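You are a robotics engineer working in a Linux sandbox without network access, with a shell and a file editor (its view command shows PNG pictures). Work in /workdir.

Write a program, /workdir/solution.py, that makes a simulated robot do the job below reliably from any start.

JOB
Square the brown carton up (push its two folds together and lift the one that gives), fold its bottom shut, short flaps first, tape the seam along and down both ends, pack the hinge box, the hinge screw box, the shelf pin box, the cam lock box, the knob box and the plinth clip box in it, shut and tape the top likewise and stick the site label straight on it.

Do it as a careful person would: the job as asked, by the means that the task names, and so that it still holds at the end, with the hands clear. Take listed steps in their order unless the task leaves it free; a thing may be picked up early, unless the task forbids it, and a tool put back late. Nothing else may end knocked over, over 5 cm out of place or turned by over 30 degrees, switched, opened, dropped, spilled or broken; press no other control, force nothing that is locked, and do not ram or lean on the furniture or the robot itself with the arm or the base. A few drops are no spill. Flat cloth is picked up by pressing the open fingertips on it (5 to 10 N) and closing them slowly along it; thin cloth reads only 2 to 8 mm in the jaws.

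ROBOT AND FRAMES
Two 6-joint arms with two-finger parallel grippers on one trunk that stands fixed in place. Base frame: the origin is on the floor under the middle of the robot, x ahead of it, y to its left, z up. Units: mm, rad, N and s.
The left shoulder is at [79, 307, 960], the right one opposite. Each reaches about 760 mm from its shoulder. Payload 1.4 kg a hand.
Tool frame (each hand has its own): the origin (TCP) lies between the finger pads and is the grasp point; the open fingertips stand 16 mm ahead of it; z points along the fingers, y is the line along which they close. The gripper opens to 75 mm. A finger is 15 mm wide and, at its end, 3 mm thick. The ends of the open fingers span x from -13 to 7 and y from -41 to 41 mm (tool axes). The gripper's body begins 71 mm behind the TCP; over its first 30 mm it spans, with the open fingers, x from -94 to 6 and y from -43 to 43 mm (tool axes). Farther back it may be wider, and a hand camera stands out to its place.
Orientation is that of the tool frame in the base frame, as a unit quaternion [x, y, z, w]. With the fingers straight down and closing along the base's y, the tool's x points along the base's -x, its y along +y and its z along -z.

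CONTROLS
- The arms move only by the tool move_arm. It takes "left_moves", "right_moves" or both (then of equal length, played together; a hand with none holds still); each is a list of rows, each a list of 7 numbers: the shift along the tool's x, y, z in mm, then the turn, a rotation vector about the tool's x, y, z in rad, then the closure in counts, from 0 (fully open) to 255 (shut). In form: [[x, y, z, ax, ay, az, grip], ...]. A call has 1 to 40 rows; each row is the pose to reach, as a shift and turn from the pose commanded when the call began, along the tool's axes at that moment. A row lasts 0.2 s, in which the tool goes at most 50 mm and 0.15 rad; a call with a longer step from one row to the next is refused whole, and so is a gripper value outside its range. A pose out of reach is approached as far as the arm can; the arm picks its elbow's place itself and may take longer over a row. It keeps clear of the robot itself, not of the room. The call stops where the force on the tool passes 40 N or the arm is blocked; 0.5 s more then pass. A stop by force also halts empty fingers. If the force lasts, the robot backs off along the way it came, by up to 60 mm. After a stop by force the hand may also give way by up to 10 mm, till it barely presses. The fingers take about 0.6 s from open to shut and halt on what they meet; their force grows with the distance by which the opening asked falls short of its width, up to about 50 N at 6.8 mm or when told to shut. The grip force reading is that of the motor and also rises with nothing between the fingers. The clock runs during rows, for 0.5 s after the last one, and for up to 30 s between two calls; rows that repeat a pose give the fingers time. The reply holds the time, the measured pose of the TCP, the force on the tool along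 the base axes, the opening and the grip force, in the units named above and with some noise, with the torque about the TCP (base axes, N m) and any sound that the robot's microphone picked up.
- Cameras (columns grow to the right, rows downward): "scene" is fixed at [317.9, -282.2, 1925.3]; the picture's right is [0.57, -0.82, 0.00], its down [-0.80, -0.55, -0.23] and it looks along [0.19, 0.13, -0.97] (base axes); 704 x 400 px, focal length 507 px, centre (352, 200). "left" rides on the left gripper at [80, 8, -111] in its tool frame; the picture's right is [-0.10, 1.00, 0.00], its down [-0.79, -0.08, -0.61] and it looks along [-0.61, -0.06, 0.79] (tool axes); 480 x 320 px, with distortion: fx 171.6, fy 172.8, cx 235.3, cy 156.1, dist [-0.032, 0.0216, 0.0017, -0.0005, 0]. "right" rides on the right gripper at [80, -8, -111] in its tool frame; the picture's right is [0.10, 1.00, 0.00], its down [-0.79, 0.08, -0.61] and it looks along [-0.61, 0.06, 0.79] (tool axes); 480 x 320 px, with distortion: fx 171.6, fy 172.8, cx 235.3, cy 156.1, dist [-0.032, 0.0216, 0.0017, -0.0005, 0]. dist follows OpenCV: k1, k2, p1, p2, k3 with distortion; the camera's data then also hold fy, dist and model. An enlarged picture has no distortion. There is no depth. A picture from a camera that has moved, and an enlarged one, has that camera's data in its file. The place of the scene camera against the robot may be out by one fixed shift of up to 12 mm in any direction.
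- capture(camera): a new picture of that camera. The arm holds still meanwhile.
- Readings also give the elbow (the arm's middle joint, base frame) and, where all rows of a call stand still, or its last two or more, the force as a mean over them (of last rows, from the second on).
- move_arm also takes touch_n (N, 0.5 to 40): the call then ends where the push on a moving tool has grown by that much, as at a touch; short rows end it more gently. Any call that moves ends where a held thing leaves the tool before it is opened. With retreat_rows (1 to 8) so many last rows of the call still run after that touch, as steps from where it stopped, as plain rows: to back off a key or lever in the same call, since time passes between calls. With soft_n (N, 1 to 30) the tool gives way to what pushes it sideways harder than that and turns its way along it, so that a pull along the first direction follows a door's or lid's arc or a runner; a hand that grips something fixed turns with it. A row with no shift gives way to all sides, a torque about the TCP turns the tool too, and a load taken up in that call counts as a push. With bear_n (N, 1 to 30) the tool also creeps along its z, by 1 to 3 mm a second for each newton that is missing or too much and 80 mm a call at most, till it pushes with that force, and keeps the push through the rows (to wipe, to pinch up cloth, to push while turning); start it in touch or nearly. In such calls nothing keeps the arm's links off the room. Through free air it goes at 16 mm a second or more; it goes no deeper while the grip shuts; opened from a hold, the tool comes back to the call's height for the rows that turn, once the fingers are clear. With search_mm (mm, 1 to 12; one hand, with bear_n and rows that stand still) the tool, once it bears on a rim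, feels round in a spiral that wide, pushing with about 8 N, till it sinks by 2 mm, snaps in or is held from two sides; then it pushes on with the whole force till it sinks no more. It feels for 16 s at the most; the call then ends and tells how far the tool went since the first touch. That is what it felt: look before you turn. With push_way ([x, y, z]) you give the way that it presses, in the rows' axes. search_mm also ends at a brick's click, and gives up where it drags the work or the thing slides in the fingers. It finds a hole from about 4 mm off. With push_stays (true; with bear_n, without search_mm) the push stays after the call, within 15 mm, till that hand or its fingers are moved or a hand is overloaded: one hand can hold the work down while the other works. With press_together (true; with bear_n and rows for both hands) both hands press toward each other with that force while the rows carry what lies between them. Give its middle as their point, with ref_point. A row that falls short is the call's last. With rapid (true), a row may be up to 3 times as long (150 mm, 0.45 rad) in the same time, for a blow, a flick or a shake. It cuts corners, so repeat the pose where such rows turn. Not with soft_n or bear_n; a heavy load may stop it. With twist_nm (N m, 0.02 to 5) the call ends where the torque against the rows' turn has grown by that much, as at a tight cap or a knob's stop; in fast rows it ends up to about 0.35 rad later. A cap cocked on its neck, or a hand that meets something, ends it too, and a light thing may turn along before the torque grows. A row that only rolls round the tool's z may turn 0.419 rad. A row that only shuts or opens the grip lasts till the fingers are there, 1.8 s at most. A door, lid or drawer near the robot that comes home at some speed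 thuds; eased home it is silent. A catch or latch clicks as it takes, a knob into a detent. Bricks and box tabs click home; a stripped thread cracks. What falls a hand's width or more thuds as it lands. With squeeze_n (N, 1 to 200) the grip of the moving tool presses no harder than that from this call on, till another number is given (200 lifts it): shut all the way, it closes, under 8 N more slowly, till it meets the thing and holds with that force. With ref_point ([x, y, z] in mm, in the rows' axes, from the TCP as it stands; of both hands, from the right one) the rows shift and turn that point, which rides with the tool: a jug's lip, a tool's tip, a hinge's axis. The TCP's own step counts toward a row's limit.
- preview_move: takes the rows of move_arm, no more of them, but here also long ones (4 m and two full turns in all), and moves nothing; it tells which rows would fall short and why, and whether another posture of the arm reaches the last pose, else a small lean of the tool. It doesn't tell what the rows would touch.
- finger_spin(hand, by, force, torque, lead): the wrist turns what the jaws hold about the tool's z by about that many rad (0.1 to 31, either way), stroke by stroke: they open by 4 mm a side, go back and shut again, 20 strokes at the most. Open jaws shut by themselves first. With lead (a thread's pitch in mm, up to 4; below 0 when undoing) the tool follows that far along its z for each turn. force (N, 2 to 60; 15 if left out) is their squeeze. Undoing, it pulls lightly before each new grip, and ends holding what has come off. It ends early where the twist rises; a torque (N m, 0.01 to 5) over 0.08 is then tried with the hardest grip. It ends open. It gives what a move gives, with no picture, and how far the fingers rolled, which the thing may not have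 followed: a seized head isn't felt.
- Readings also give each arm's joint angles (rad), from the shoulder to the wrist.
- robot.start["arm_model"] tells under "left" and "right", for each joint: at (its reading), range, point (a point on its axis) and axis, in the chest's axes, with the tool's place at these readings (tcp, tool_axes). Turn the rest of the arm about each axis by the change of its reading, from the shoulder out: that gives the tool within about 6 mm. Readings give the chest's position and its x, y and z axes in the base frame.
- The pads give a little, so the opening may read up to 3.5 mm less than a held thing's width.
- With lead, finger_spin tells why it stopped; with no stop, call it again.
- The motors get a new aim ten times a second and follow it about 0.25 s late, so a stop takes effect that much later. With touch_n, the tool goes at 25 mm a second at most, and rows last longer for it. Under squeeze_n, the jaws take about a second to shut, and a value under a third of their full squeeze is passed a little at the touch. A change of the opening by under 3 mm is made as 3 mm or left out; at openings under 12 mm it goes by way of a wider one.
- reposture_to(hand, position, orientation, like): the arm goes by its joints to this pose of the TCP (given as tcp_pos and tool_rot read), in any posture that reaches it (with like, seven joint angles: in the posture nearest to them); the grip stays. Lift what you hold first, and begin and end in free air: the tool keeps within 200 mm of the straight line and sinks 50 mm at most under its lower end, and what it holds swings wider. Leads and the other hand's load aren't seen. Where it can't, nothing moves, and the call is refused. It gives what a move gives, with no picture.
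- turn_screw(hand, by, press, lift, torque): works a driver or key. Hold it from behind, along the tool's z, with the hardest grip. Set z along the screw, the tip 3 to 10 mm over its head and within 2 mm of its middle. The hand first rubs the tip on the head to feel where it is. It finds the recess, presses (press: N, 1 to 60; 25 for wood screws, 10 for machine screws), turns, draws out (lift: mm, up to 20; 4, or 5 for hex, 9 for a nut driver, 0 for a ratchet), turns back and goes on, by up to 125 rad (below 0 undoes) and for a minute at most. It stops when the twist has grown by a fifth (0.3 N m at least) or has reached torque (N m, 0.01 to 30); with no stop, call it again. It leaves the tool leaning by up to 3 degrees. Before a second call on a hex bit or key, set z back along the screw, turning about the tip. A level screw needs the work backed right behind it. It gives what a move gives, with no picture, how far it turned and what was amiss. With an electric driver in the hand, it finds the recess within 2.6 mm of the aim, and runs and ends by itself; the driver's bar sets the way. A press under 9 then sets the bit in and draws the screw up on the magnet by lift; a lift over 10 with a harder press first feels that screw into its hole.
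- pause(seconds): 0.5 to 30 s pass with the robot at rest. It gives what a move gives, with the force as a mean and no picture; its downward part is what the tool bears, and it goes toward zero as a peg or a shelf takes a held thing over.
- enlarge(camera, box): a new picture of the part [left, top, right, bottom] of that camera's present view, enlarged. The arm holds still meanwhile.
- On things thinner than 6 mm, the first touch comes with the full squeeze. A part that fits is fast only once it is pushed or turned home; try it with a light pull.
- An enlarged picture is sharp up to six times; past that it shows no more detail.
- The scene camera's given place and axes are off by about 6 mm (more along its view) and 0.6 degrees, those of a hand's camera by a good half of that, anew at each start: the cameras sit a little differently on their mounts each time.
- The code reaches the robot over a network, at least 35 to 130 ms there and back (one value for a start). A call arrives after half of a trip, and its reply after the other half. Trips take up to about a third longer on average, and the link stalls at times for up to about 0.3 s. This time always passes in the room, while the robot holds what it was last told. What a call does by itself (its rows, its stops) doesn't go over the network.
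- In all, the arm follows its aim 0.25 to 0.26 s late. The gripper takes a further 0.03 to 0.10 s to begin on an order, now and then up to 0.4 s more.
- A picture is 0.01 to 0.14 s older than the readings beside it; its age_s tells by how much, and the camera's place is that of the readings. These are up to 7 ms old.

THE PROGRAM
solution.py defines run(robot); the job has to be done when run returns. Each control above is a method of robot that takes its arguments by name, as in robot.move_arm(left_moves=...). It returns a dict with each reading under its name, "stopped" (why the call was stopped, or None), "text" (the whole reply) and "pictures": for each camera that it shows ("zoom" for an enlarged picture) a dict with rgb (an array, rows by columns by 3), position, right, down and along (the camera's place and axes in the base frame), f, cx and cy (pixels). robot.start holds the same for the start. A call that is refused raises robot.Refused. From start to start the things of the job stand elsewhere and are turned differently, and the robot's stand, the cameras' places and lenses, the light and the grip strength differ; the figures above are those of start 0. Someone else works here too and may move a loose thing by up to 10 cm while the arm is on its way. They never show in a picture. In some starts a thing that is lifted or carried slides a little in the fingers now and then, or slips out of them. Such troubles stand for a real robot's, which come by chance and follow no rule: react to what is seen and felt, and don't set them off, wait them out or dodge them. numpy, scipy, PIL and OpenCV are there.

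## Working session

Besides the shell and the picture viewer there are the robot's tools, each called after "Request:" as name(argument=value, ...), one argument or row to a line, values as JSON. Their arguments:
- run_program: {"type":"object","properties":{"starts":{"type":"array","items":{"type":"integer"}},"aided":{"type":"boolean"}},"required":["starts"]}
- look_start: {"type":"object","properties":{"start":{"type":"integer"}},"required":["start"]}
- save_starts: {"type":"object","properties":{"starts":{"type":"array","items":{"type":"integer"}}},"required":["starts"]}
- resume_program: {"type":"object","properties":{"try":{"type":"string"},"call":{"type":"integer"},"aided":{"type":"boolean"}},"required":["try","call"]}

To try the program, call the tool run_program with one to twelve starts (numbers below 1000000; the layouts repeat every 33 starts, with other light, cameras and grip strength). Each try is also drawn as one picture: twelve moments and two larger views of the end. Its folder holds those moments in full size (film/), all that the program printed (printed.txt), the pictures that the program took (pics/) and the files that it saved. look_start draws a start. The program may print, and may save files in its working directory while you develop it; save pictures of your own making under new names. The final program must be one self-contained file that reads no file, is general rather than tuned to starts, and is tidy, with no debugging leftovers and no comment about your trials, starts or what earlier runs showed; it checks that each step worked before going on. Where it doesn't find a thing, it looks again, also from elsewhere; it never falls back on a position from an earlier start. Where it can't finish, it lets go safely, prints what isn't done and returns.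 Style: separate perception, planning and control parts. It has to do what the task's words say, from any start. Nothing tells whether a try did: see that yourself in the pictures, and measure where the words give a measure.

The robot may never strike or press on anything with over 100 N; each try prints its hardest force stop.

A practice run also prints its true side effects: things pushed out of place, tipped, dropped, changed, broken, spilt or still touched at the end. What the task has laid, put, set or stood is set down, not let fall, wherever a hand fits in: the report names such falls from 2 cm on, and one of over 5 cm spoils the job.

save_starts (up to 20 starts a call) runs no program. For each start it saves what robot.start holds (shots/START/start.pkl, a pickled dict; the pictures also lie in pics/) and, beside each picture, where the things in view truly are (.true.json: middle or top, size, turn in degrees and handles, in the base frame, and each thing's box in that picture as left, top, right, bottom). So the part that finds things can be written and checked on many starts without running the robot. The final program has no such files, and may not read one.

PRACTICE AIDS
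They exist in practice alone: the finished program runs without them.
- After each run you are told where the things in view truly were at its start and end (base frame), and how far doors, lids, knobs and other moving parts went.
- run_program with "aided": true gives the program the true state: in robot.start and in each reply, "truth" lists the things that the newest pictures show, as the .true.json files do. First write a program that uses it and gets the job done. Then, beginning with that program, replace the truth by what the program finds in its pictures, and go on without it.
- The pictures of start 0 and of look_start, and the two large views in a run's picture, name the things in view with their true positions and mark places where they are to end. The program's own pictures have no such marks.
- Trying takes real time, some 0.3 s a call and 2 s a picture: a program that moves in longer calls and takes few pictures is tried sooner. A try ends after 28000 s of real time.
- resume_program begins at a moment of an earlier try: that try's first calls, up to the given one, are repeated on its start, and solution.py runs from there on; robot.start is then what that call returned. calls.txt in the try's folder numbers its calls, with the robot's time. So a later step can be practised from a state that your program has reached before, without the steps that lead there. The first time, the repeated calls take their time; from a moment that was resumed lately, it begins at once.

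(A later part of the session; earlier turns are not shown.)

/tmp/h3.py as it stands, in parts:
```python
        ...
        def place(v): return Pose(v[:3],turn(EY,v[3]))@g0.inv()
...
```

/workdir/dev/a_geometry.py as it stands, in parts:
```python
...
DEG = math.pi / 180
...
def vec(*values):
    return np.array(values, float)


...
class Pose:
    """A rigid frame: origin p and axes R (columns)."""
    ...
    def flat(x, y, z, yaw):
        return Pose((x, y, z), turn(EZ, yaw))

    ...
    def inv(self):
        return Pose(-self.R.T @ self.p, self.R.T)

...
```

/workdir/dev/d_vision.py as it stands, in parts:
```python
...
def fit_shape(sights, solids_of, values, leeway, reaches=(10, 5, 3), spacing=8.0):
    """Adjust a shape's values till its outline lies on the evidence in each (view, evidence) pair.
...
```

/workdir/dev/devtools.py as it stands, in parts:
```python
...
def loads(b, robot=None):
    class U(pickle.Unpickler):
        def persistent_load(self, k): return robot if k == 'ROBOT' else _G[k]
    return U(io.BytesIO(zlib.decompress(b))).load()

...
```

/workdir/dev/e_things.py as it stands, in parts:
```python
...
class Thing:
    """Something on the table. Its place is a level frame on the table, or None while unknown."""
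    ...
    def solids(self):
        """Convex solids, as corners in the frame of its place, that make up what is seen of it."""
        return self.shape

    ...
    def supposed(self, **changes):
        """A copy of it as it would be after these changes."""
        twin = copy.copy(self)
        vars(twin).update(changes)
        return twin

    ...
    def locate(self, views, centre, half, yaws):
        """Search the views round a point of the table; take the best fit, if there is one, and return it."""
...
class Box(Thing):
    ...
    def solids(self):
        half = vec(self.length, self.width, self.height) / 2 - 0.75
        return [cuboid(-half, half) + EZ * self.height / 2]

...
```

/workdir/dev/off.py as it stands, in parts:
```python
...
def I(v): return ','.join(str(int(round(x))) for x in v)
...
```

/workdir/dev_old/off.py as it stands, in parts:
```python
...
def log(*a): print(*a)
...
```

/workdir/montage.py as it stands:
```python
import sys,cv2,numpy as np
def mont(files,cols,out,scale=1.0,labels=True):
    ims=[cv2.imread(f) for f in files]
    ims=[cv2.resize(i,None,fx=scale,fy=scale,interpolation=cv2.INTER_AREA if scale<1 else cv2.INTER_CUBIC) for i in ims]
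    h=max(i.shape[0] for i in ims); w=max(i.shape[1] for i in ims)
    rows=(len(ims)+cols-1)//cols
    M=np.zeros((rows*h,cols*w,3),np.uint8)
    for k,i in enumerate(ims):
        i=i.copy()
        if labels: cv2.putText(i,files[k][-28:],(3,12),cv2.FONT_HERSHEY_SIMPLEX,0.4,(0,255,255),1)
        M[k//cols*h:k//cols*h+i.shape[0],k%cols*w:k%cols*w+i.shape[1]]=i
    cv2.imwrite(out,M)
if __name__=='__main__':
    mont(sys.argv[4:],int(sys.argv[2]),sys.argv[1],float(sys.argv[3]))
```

```bash
cd /workdir/runs/101_start31; python3 /workdir/montage.py /tmp/m.png 1 0.8 saw_0104.jpg saw_0111.jpg saw_0115.jpg saw_0122.jpg; sed -n 1,17p log.txt | cut -c1-150; cd ../099_start31/pics;  python3 /workdir/montage.py /tmp/m2.png 6 0.42 $(ls *_zoom.png | awk -F_ '$1>88 && $1<135')
```

```text
[62]  saw hinge box by ssllr [0.47, 0.84] at 496,152/118 moved 2,3/-1.7
[62]  saw hinge screw box by sslsl [0.49, 0.97] at 500,54/-179 moved -3,0/-179.0
[62]  saw shelf pin box by ssrrr [0.54, 0.98] at 405,-68/-1 moved -3,4/-1.2
[62]  saw cam lock box by sllsr [0.44, 0.93] at 662,134/105 moved 2,-1/0.2
[62]  saw knob box by slsll [0.44, 0.88] at 404,186/99 moved 1,19/9.2
[62]  saw plinth clip box by ssrsl [0.48, 0.89] at 555,-63/129 moved 3,0/8.7
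== checkpoint 01 call 63 t100 -> square
plan Fork(72) 1.00 Anchor(65 22) 0.95
[68]  saw carton by srl [0.63, 0.73] at 488,-334/-5 moved 0,-2/0.1 spread 3 flaps 0,0,0,0
   flat 401.88 [ -10.5 -275.4    8.8] [ -4.1 126.4   1.7]
   span 15.80
[85]  saw carton by srl [0.38, 0.75] at 495,-293/-7 moved 4,9/-1.4 spread 91 flaps 0,1,0,1
    truth: carton 493,-291,742 yaw -96.0 tilt 0, bw 90, lw 90, rw 90
== checkpoint 02 call 86 t155 -> stand_up
plan StandUp(40 65 90) 1.00
[90]  saw carton by srl [0.35, 0.77] at 495,-293/-7 moved 0,0/0.2 spread 90 flaps -1,1,-2,1
```

View /tmp/m.png

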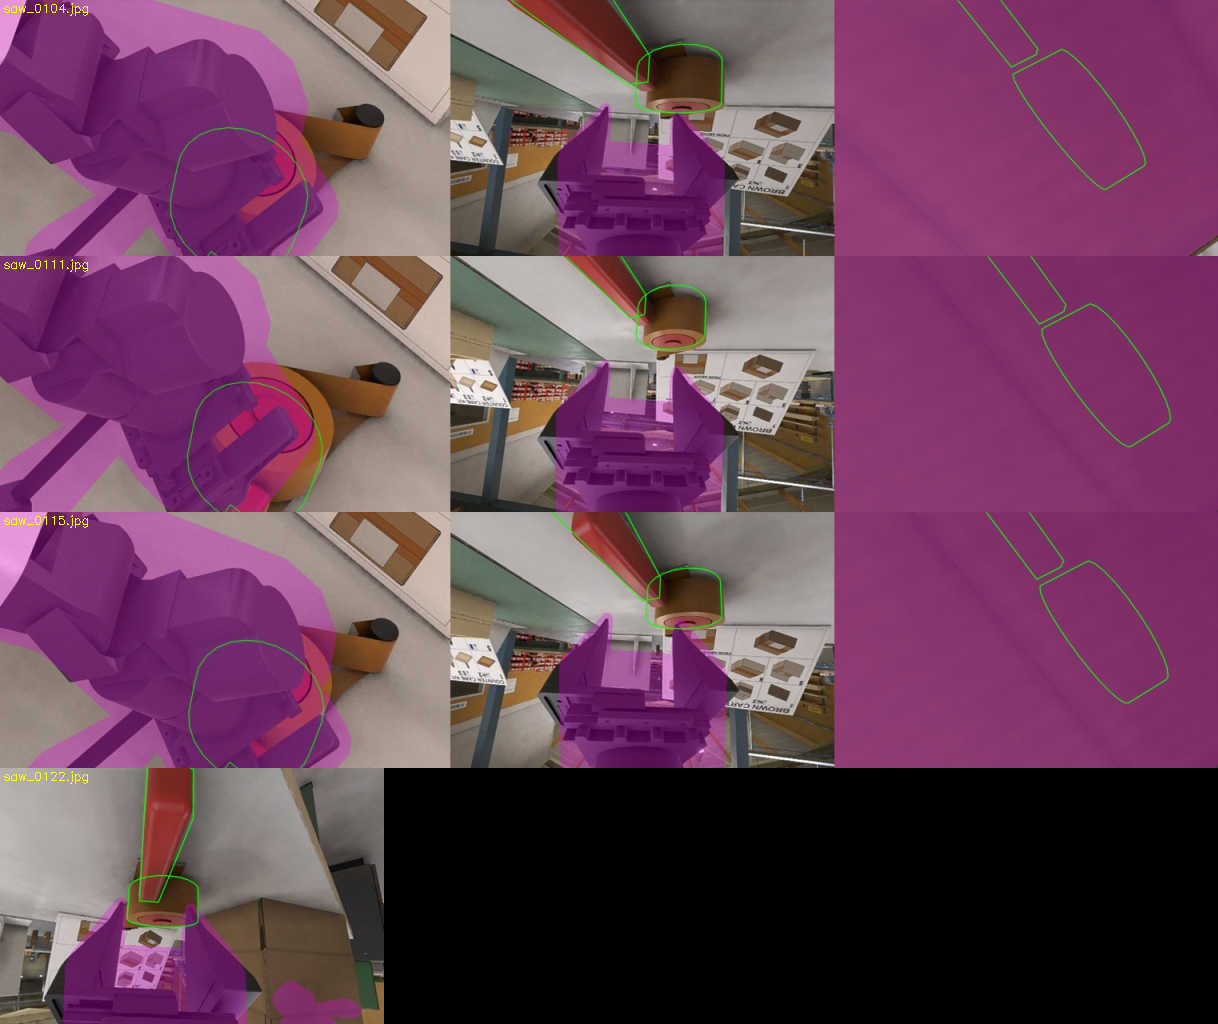

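View /tmp/m2.png

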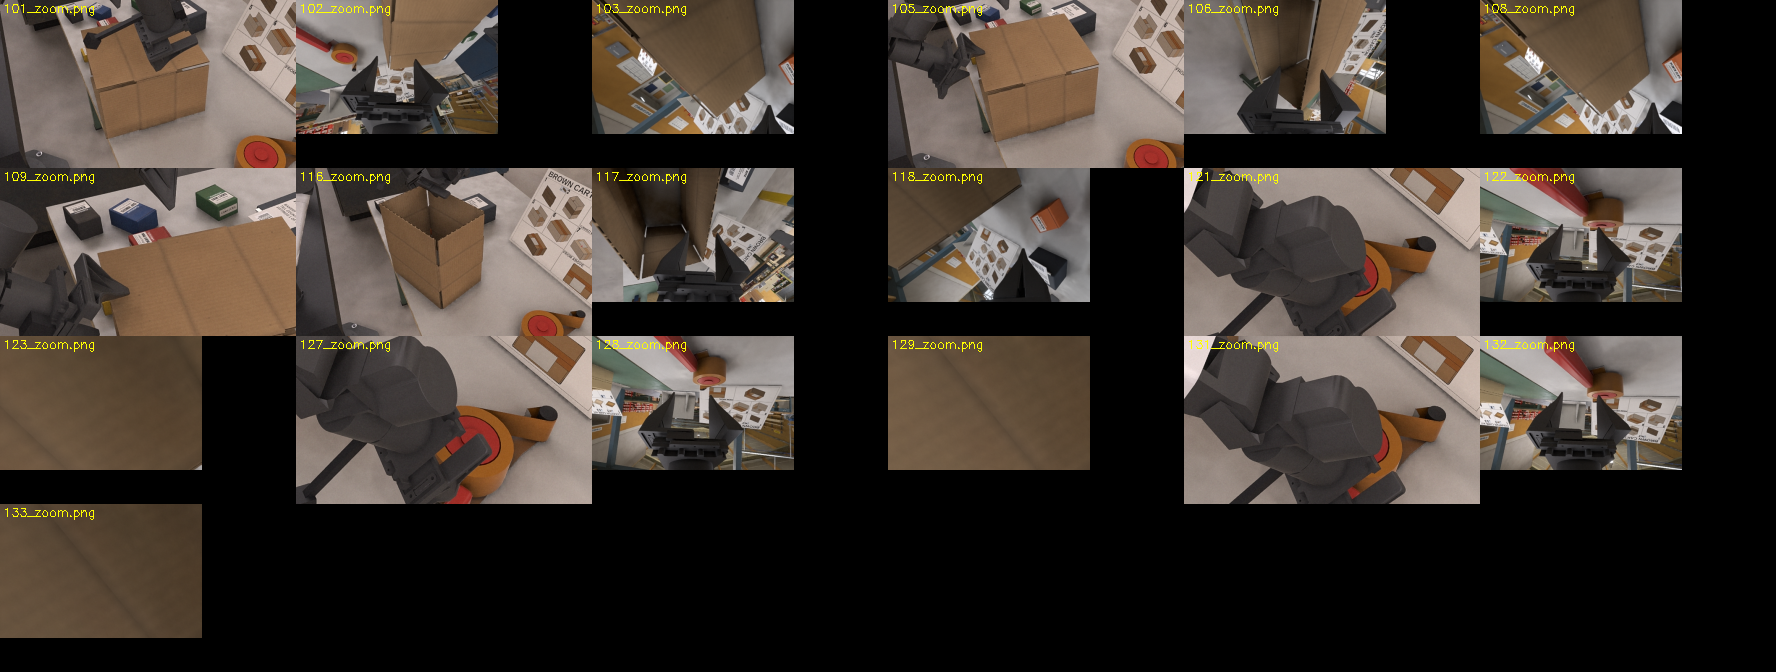

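```bash
cd /workdir/dev; sed -n '/^class Marks/,$p' d_vision.py; sed -n '/^class Arm/,$p' b_arm.py
```

```text
class Marks:
    """Points along the outline of convex solids, and where the evidence ends near each of them."""

    def __init__(self, view, evidence, solids, reach, spacing):
        self.view = view
        corners = np.vstack(solids)
        pixels, cover = view.project(corners), np.zeros_like(view.hidden)
        ends, shares, first = [(0, 1)], [0.5], 0
        for solid in solids:
            own = pixels[first:first + len(solid)]
            fill_hull(cover, own)
            hull = cv2.convexHull(own.astype(np.float32), returnPoints=False)[:, 0] + first
            for a, b in zip(hull, np.roll(hull, -1)):
                length = np.linalg.norm(pixels[b] - pixels[a]) * view.mm_per_pixel(corners[a])
                count = min(round(length / spacing), 60)
                ends += [(a, b)] * count
                shares += [(k + 0.5) / count for k in range(count)]
            first += len(solid)
        self.ends, self.shares = np.array(ends), np.array(shares)[:, None]
        points = self.points(corners)
        along = pixels[self.ends[:, 1]] - pixels[self.ends[:, 0]]
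        normals = along[:, ::-1] * (1, -1) / (np.linalg.norm(along, axis=1, keepdims=True) + 1e-9)
        marks, scale = view.project(points), view.mm_per_pixel(points)[:, None]
        offsets = np.arange(-reach - 4, reach + 4.1, 0.5)
        lines = marks[:, None] + (normals / scale)[:, None] * offsets[:, None]
        covered = sample(view.hidden, lines, 1.0) > 0.1
        keep = (sample(cover, (marks + 2.5 * normals)[None])[0] < 0.5) & (scale[:, 0] * view.f[0] > 40)
        keep &= ~covered[:, np.abs(offsets) <= 3].any(1) & (np.arange(len(keep)) > 0)
        falls = -ndimage.gaussian_filter1d(sample(evidence, lines), 2.5, axis=1, order=1) * 6.3
        falls[ndimage.maximum_filter1d(covered, 9, axis=1)] = 0
        peaks = falls * (falls == ndimage.maximum_filter1d(falls, 5, axis=1))
        best = np.argmax(peaks * (1 - 0.5 * np.abs(offsets) / (reach + 2)), axis=1)[keep]
        crest = np.maximum(falls[keep] - 0.7 * falls[keep, best, None], 1e-9)
        crest = crest * (np.abs(offsets - offsets[best, None]) < 3)
        self.ends, self.shares, self.normals = self.ends[keep], self.shares[keep], (normals * scale)[keep]
        self.found = np.sum(lines[keep] * crest[..., None], 1) / crest.sum(1, keepdims=True)
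        self.strong = falls[keep, best] > 0.25

    def points(self, corners):
        return corners[self.ends[:, 0]] * (1 - self.shares) + corners[self.ends[:, 1]] * self.shares

    def misses(self, corners):
        """How many millimetres the outline of these corners lies outside each clear edge."""
        return np.sum((self.view.project(self.points(corners)) - self.found) * self.normals, 1)[self.strong]


Fit = collections.namedtuple("Fit", "values agreement spread")


def fit_shape(sights, solids_of, values, leeway, reaches=(10, 5, 3), spacing=8.0):
    """Adjust a shape's values till its outline lies on the evidence in each (view, evidence) pair.

    The fit tells the share of the visible outline that agrees, and how well each value is known.
    """
    start = values = np.array(values, float)
    leeway = np.array(leeway, float)
    for reach in reaches:
        solids = solids_of(values)
        marks = [Marks(view, evidence, solids, reach, spacing) for view, evidence in sights]

        def misses(trial):
            corners = np.vstack(solids_of(trial))
            return np.concatenate([mark.misses(corners) for mark in marks])

        missed = misses(values)
        slopes = np.column_stack([misses(values + nudge) - missed for nudge in np.diag(leeway) / 100]) * 100
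        step, knowledge = robust_step(slopes, missed, (values - start) / leeway, max(1.0, reach / 4))
        values = values + step * leeway
    agreeing = np.sum(np.abs(misses(values)) < 2.5) / max(sum(len(mark.strong) for mark in marks), 12)
    return Fit(values, agreeing, np.sqrt(np.diag(np.linalg.inv(knowledge))) * leeway)


def robust_step(slopes, misses, strays, tolerance):
    """The step that removes the misses, outliers aside, and keeps the values near their prior."""
    step = np.zeros(len(strays))
    for widening in (4, 2, 1, 1):
        weights = 0.25 / (1 + ((misses + slopes @ step) / (tolerance * widening)) ** 2)
        knowledge = slopes.T @ (slopes * weights[:, None]) + np.eye(len(step))
        step = -np.linalg.solve(knowledge, slopes.T @ (weights * misses) + strays)
    return step, knowledge
class Arm:
    """An arm's kinematics, with the errors by which the real arm differs from its readings.

    The joints are swing, shoulder, elbow, pitch, yaw and roll. The errors are a small turn and
    shift of each joint's frame and of the camera's seat; the joints also sag and have some play.
    """

    SHOULDER_OUT, UPPER_ARM, FOREARM, FOREARM_RISE, WRIST_LINK = 20.0, 264.0, 245.0, 60.0, 74.0
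    LINKS = np.array([(0, 0, 0), (SHOULDER_OUT, 0, 0), (0, 0, UPPER_ARM), (FOREARM, 0, FOREARM_RISE),
                      (WRIST_LINK, 0, 0), (0, 0, 0)])
    AXES = np.array([EZ, EY, EY, EY, EZ, EX])
    WRIST_TO_TCP = vec(44.0, 0.0, 166.3)
    TOOL = Pose.aimed((0, 0, 0), EX, -EZ).stepped(WRIST_TO_TCP)
    LOW = vec(-2.58, -1.535, 0.035, -1.535, -1.535, -2.059)
    HIGH = vec(2.58, 2.059, 3.054, 1.535, 1.535, 2.059)
    USUAL = vec(0.0, 0.2, 1.9, 0.4, 0.0, 0.0)
    STIFFNESS = vec(80, 80, 80, 10, 10, 10) * 1000.0
    SAG, PLAY = vec(0, 0.3, 0, 1.1, 0, 0) * DEG / 300, vec(0, 0.1, 0.25, 0.2, 0.25, 0.15) * DEG
    ERROR_SPREAD = np.ravel(np.repeat((DEG, 1), 3) * np.array([
        (0.3, 0.7, 0.5, 7, 3, 2), (0.1, 0.4, 0.1, 0.5, 0.5, 3), (0.1, 0.3, 0.1, 0.5, 0.5, 1),
        (0.1, 2.0, 0.1, 1.5, 0.5, 0.5), (0.2, 0.6, 2.0, 1.5, 0.5, 0.5), (2.5, 0.3, 0.8, 3, 0.5, 0.5),
        (0.25, 0.25, 0.25, 3, 2.5, 2.5)]))

    def __init__(self, side):
        self.side = side
        self.base = vec(60, 300 if side == "left" else -300, 960)
        self.errors = np.zeros(len(self.ERROR_SPREAD))
        self.offsets = np.zeros(6)

    def set_errors(self, errors):
        self.errors = errors
        self.offsets = self.joints(self.real_chain(self.USUAL)[1]) - self.USUAL

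    def joints(self, tool):
        """The joint angles of the ideal arm for a tool pose; None if it is too far."""
        wrist = tool @ -self.WRIST_TO_TCP - self.base
        swing = math.atan2(wrist[1], wrist[0])
        c, s = math.cos(swing), math.sin(swing)
        local = np.array([[c, s, 0], [-s, c, 0], [0, 0, 1]]) @ tool.R
        yaw = math.asin(max(-1.0, min(1.0, local[1, 2])))
        pitch = math.atan2(-local[2, 2], local[0, 2])
        up = vec(math.sin(pitch), 0, math.cos(pitch))
        roll = math.atan2(up @ local[:, 1], -up @ local[:, 0])
        out = math.hypot(wrist[0], wrist[1]) - self.SHOULDER_OUT - self.WRIST_LINK * math.cos(pitch)
        high = wrist[2] + self.WRIST_LINK * math.sin(pitch)
        fore, reach = math.hypot(self.FOREARM, self.FOREARM_RISE), math.hypot(out, high)
        cos_bend = (reach ** 2 - self.UPPER_ARM ** 2 - fore ** 2) / (2 * self.UPPER_ARM * fore)
        if abs(cos_bend) >= 1:
            return None
        bend = math.acos(cos_bend)
        shoulder = math.atan2(out, high) - math.atan2(fore * math.sin(bend), self.UPPER_ARM + fore * cos_bend)
        elbow = bend + math.atan2(self.FOREARM_RISE, self.FOREARM)
        return vec(swing, shoulder, elbow, pitch - shoulder - elbow + math.pi / 2, yaw, roll)

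    def room(self, tool):
        """How far (rad) the tightest joint is from its end; below zero if the pose can't be had."""
        q = self.joints(tool)
        if q is None:
            return -1.0
        read = q - self.offsets
        stretch = min(q[2], read[2]) - math.atan2(self.FOREARM_RISE, self.FOREARM) - 0.25
        return min((read - self.LOW).min(), (self.HIGH - read).min(), stretch, math.pi / 2 - 0.03 - abs(q[4]))

    def chain(self, q, errors=None):
        """The frames of the six joints, and the tool's pose."""
        frame, frames = Pose(self.base), []
        for k, angle in enumerate(q - vec(0, 0, math.pi / 2, 0, 0, 0)):
            link = Pose(self.LINKS[k], spun(self.AXES[k] * angle))
            frame = frame @ (link if errors is None else displaced(link, errors[6 * k:6 * k + 6]))
            frames.append(frame)
        return frames, frame @ self.TOOL

    def lines(self, frames):
        """A point and the direction of each joint's axis."""
        return np.array([f.p for f in frames]), np.array([f.R @ axis for f, axis in zip(frames, self.AXES)])

    def real_chain(self, q):
        frames, tool = self.chain(q)
        points, axes = self.lines(frames)
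        levers = -np.cross(axes, tool @ (-40, 0, -110) - points)[:, 2]
        return self.chain(q + self.SAG * levers + self.PLAY * np.tanh(levers / 10), self.errors)

    def real(self, read):
        """Where the tool is when it is read at this pose."""
        q = self.joints(read)
        return read if q is None else self.real_chain(q)[1]

    def reading(self, tool):
        """The pose to command so that the tool really gets to this one."""
        read = self.chain(self.joints(tool) - self.offsets)[1]
        for _ in range(2):
            read = tool @ self.real(read).inv() @ read
        return read

    def camera(self, read, told):
        """The real pose of the hand's camera, and the twist of it that each error makes."""
        frames, tool = self.real_chain(self.joints(read))
        camera = tool @ displaced(read.inv() @ told, self.errors[36:])
        pairs = zip(frames + [camera], [Pose()] + frames[:-1] + [tool])
        return camera, np.vstack([frame_twists(Pose(frame.p, parent.R)) for frame, parent in pairs])

    def levers(self, tool, part):
        """The torque on each joint for a unit force of a part of the hand along each axis."""
        points, axes = self.lines(self.chain(self.joints(tool))[0])
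        return np.cross(axes, tool @ part - points)

    def burden(self, tool, load):
        """The torque with which each joint bears a load."""
        return self.levers(tool, load.balance)[:, 2] * load.weight

    def aim(self, step, load):
        """The pose to aim at so that the soft arm, with its load, stands at the step and exerts its force."""
        q = self.joints(step.pose)
        if q is None or not (load.weight or np.any(step.force)):
            return step.pose
        torques = self.levers(step.pose, step.part) @ step.force + self.burden(step.pose, load)
        return self.chain(q + torques / self.STIFFNESS)[1]

    def push(self, tool, aim, part, load):
        """The force that a part of the hand exerts when the arm is held off its aim like this."""
        torques = (self.joints(aim) - self.joints(tool)) * self.STIFFNESS - self.burden(tool, load)
        trust = vec(1, 1, 1, 4, 4, 4)
        return np.linalg.lstsq(self.levers(tool, part) * trust[:, None], torques * trust, rcond=None)[0]


def frame_twists(frame):
    """Unit turns about a frame's axes and unit shifts along them, as twists about the origin."""
    axes = frame.R.T
    return np.block([[axes, np.cross(frame.p, axes)], [np.zeros((3, 3)), axes]])


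def displaced(frame, error):
    """A frame turned about its origin and shifted by six small values along its parent's axes."""
    return Pose(frame.p + error[3:], spun(error[:3]) @ frame.R)
```

```bash
cat > /tmp/a3.py <<'E'
exec(open('/workdir/dev/off.py').read())
def fitz(lee):
    def fit(self, sights, frame):
        def solids_of(values):
            return [Pose.flat(*values[:2], frame.p[2]+values[3], values[2]) @ solid for solid in self.solids()]
        return fit_shape(sights, solids_of, (*frame.p[:2], frame.yaw,0), (30, 30, 0.5,lee), spacing=self.spacing)
    return fit
name=sys.argv[1]; out=[]
for lg in sorted(glob.glob('/workdir/runs/*/log.txt')):
    if int(lg.split('/')[3][:3])<85: continue
    L=open(lg).read().split('\n'); todo=[]
    for i,l in enumerate(L):
        if l.startswith('plan '+name):
            m=re.match(r'\[(\d+)\]  saw',L[i+1])
            if m: todo.append((int(m[1]),l[5:]))
    for n,pl in todo[:int(sys.argv[2])]:
        f=f'{os.path.dirname(lg)}/saw_{n:04d}.pkl'
        if not os.path.exists(f): continue
        t,V=loads(open(f,'rb').read()); row=[]
        if isinstance(t,Box): t.width,t.height=max(t.width,t.height),min(t.width,t.height)
        for lee in (0.01,1.5,4):
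            Thing.fit=fitz(lee); u=t.supposed(); r=Thing.locate.__wrapped__(u,V,u.place.p,(25,25),u.place.yaw+vec(0,-6,6)*DEG) if hasattr(Thing.locate,'__wrapped__') else None
            if r is None:
                import io
                with contextlib.redirect_stdout(io.StringIO()): r=u.locate(V,u.place.p,(25,25),u.place.yaw+vec(0,-6,6)*DEG)
            if r: d=t.place.inv()@u.place; row.append((*d.p[:2],d.yaw/DEG,r.values[3],r.agreement*100,r.spread[:2].max()*10))
        if len(row)==3:
            out.append(row)
            if np.hypot(*(np.array(row[0])-row[2])[:2])>float(sys.argv[3]): print(lg.split('/')[3],n,pl,*['| '+I(x) for x in row])
A=np.array(out); ok=A[:,0,4]>55; print(len(A),ok.sum()); print(np.percentile(np.abs(A[ok]),50,0)); print(np.percentile(np.abs(A[ok]),90,0))
E
cd /tmp; OMP_NUM_THREADS=1 python3 /tmp/a3.py GunCarry 1 4;  OMP_NUM_THREADS=1 python3 /tmp/a3.py GunHold 1 4; OMP_NUM_THREADS=1 python3 /tmp/a3.py BoxGrasp 8 6
```

```text
085_start35 104 GunCarry(55 -8) 1.00 | 0,-2,1,0,70,6 | 1,-2,1,-1,71,8 | 4,-4,1,-10,83,7
091_start35 104 GunCarry(55 -8) 1.00 | 0,-2,0,0,68,6 | 0,-2,0,-1,69,8 | 4,-4,1,-9,80,7
101_start31 104 GunCarry(42 -32) 1.00 | -29,-3,-3,0,66,13 | -25,-4,-1,-2,67,21 | 4,-4,2,-6,71,18
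36 36
[[ 0.3  0.5  0.9  0.  90.1  5.6]
 [ 0.5  0.8  1.   0.8 91.1  7. ]
 [ 0.9  0.8  1.   2.1 90.6  7.2]]
[[ 1.1  1.8  1.6  0.  95.4  7.1]
 [ 1.1  1.9  1.3  2.  96.2  8.6]
 [ 2.1  2.2  1.4  3.9 96.2 10.7]]
41 41
[[ 0.5  0.5  0.2  0.  89.4  3.6]
 [ 0.4  0.4  0.2  0.8 91.7  3.6]
 [ 0.4  0.5  0.2  1.1 91.5  3.6]]
[[ 1.5  1.4  0.6  0.  97.8  4.6]
 [ 1.4  1.4  0.6  1.7 97.8  4.4]
 [ 1.4  1.4  0.6  2.9 97.7  4.5]]
091_start45 320 BoxGrasp(55 20 0 0) 1.00 | 38,-34,-2,0,35,11 | 38,-34,-1,1,36,11 | 61,-35,0,1,67,14
280 278
[[  0.7   0.6   0.4   0.  100.    4. ]
 [  0.7   0.6   0.3   0.7 100.    4.6]
 [  0.8   0.6   0.3   1.  100.    4.7]]
[[  1.6   1.7   1.    0.  100.    5.1]
 [  2.    1.8   0.9   1.6 100.    6.5]
 [  2.2   1.8   0.9   2.8 100.    7.6]]
```

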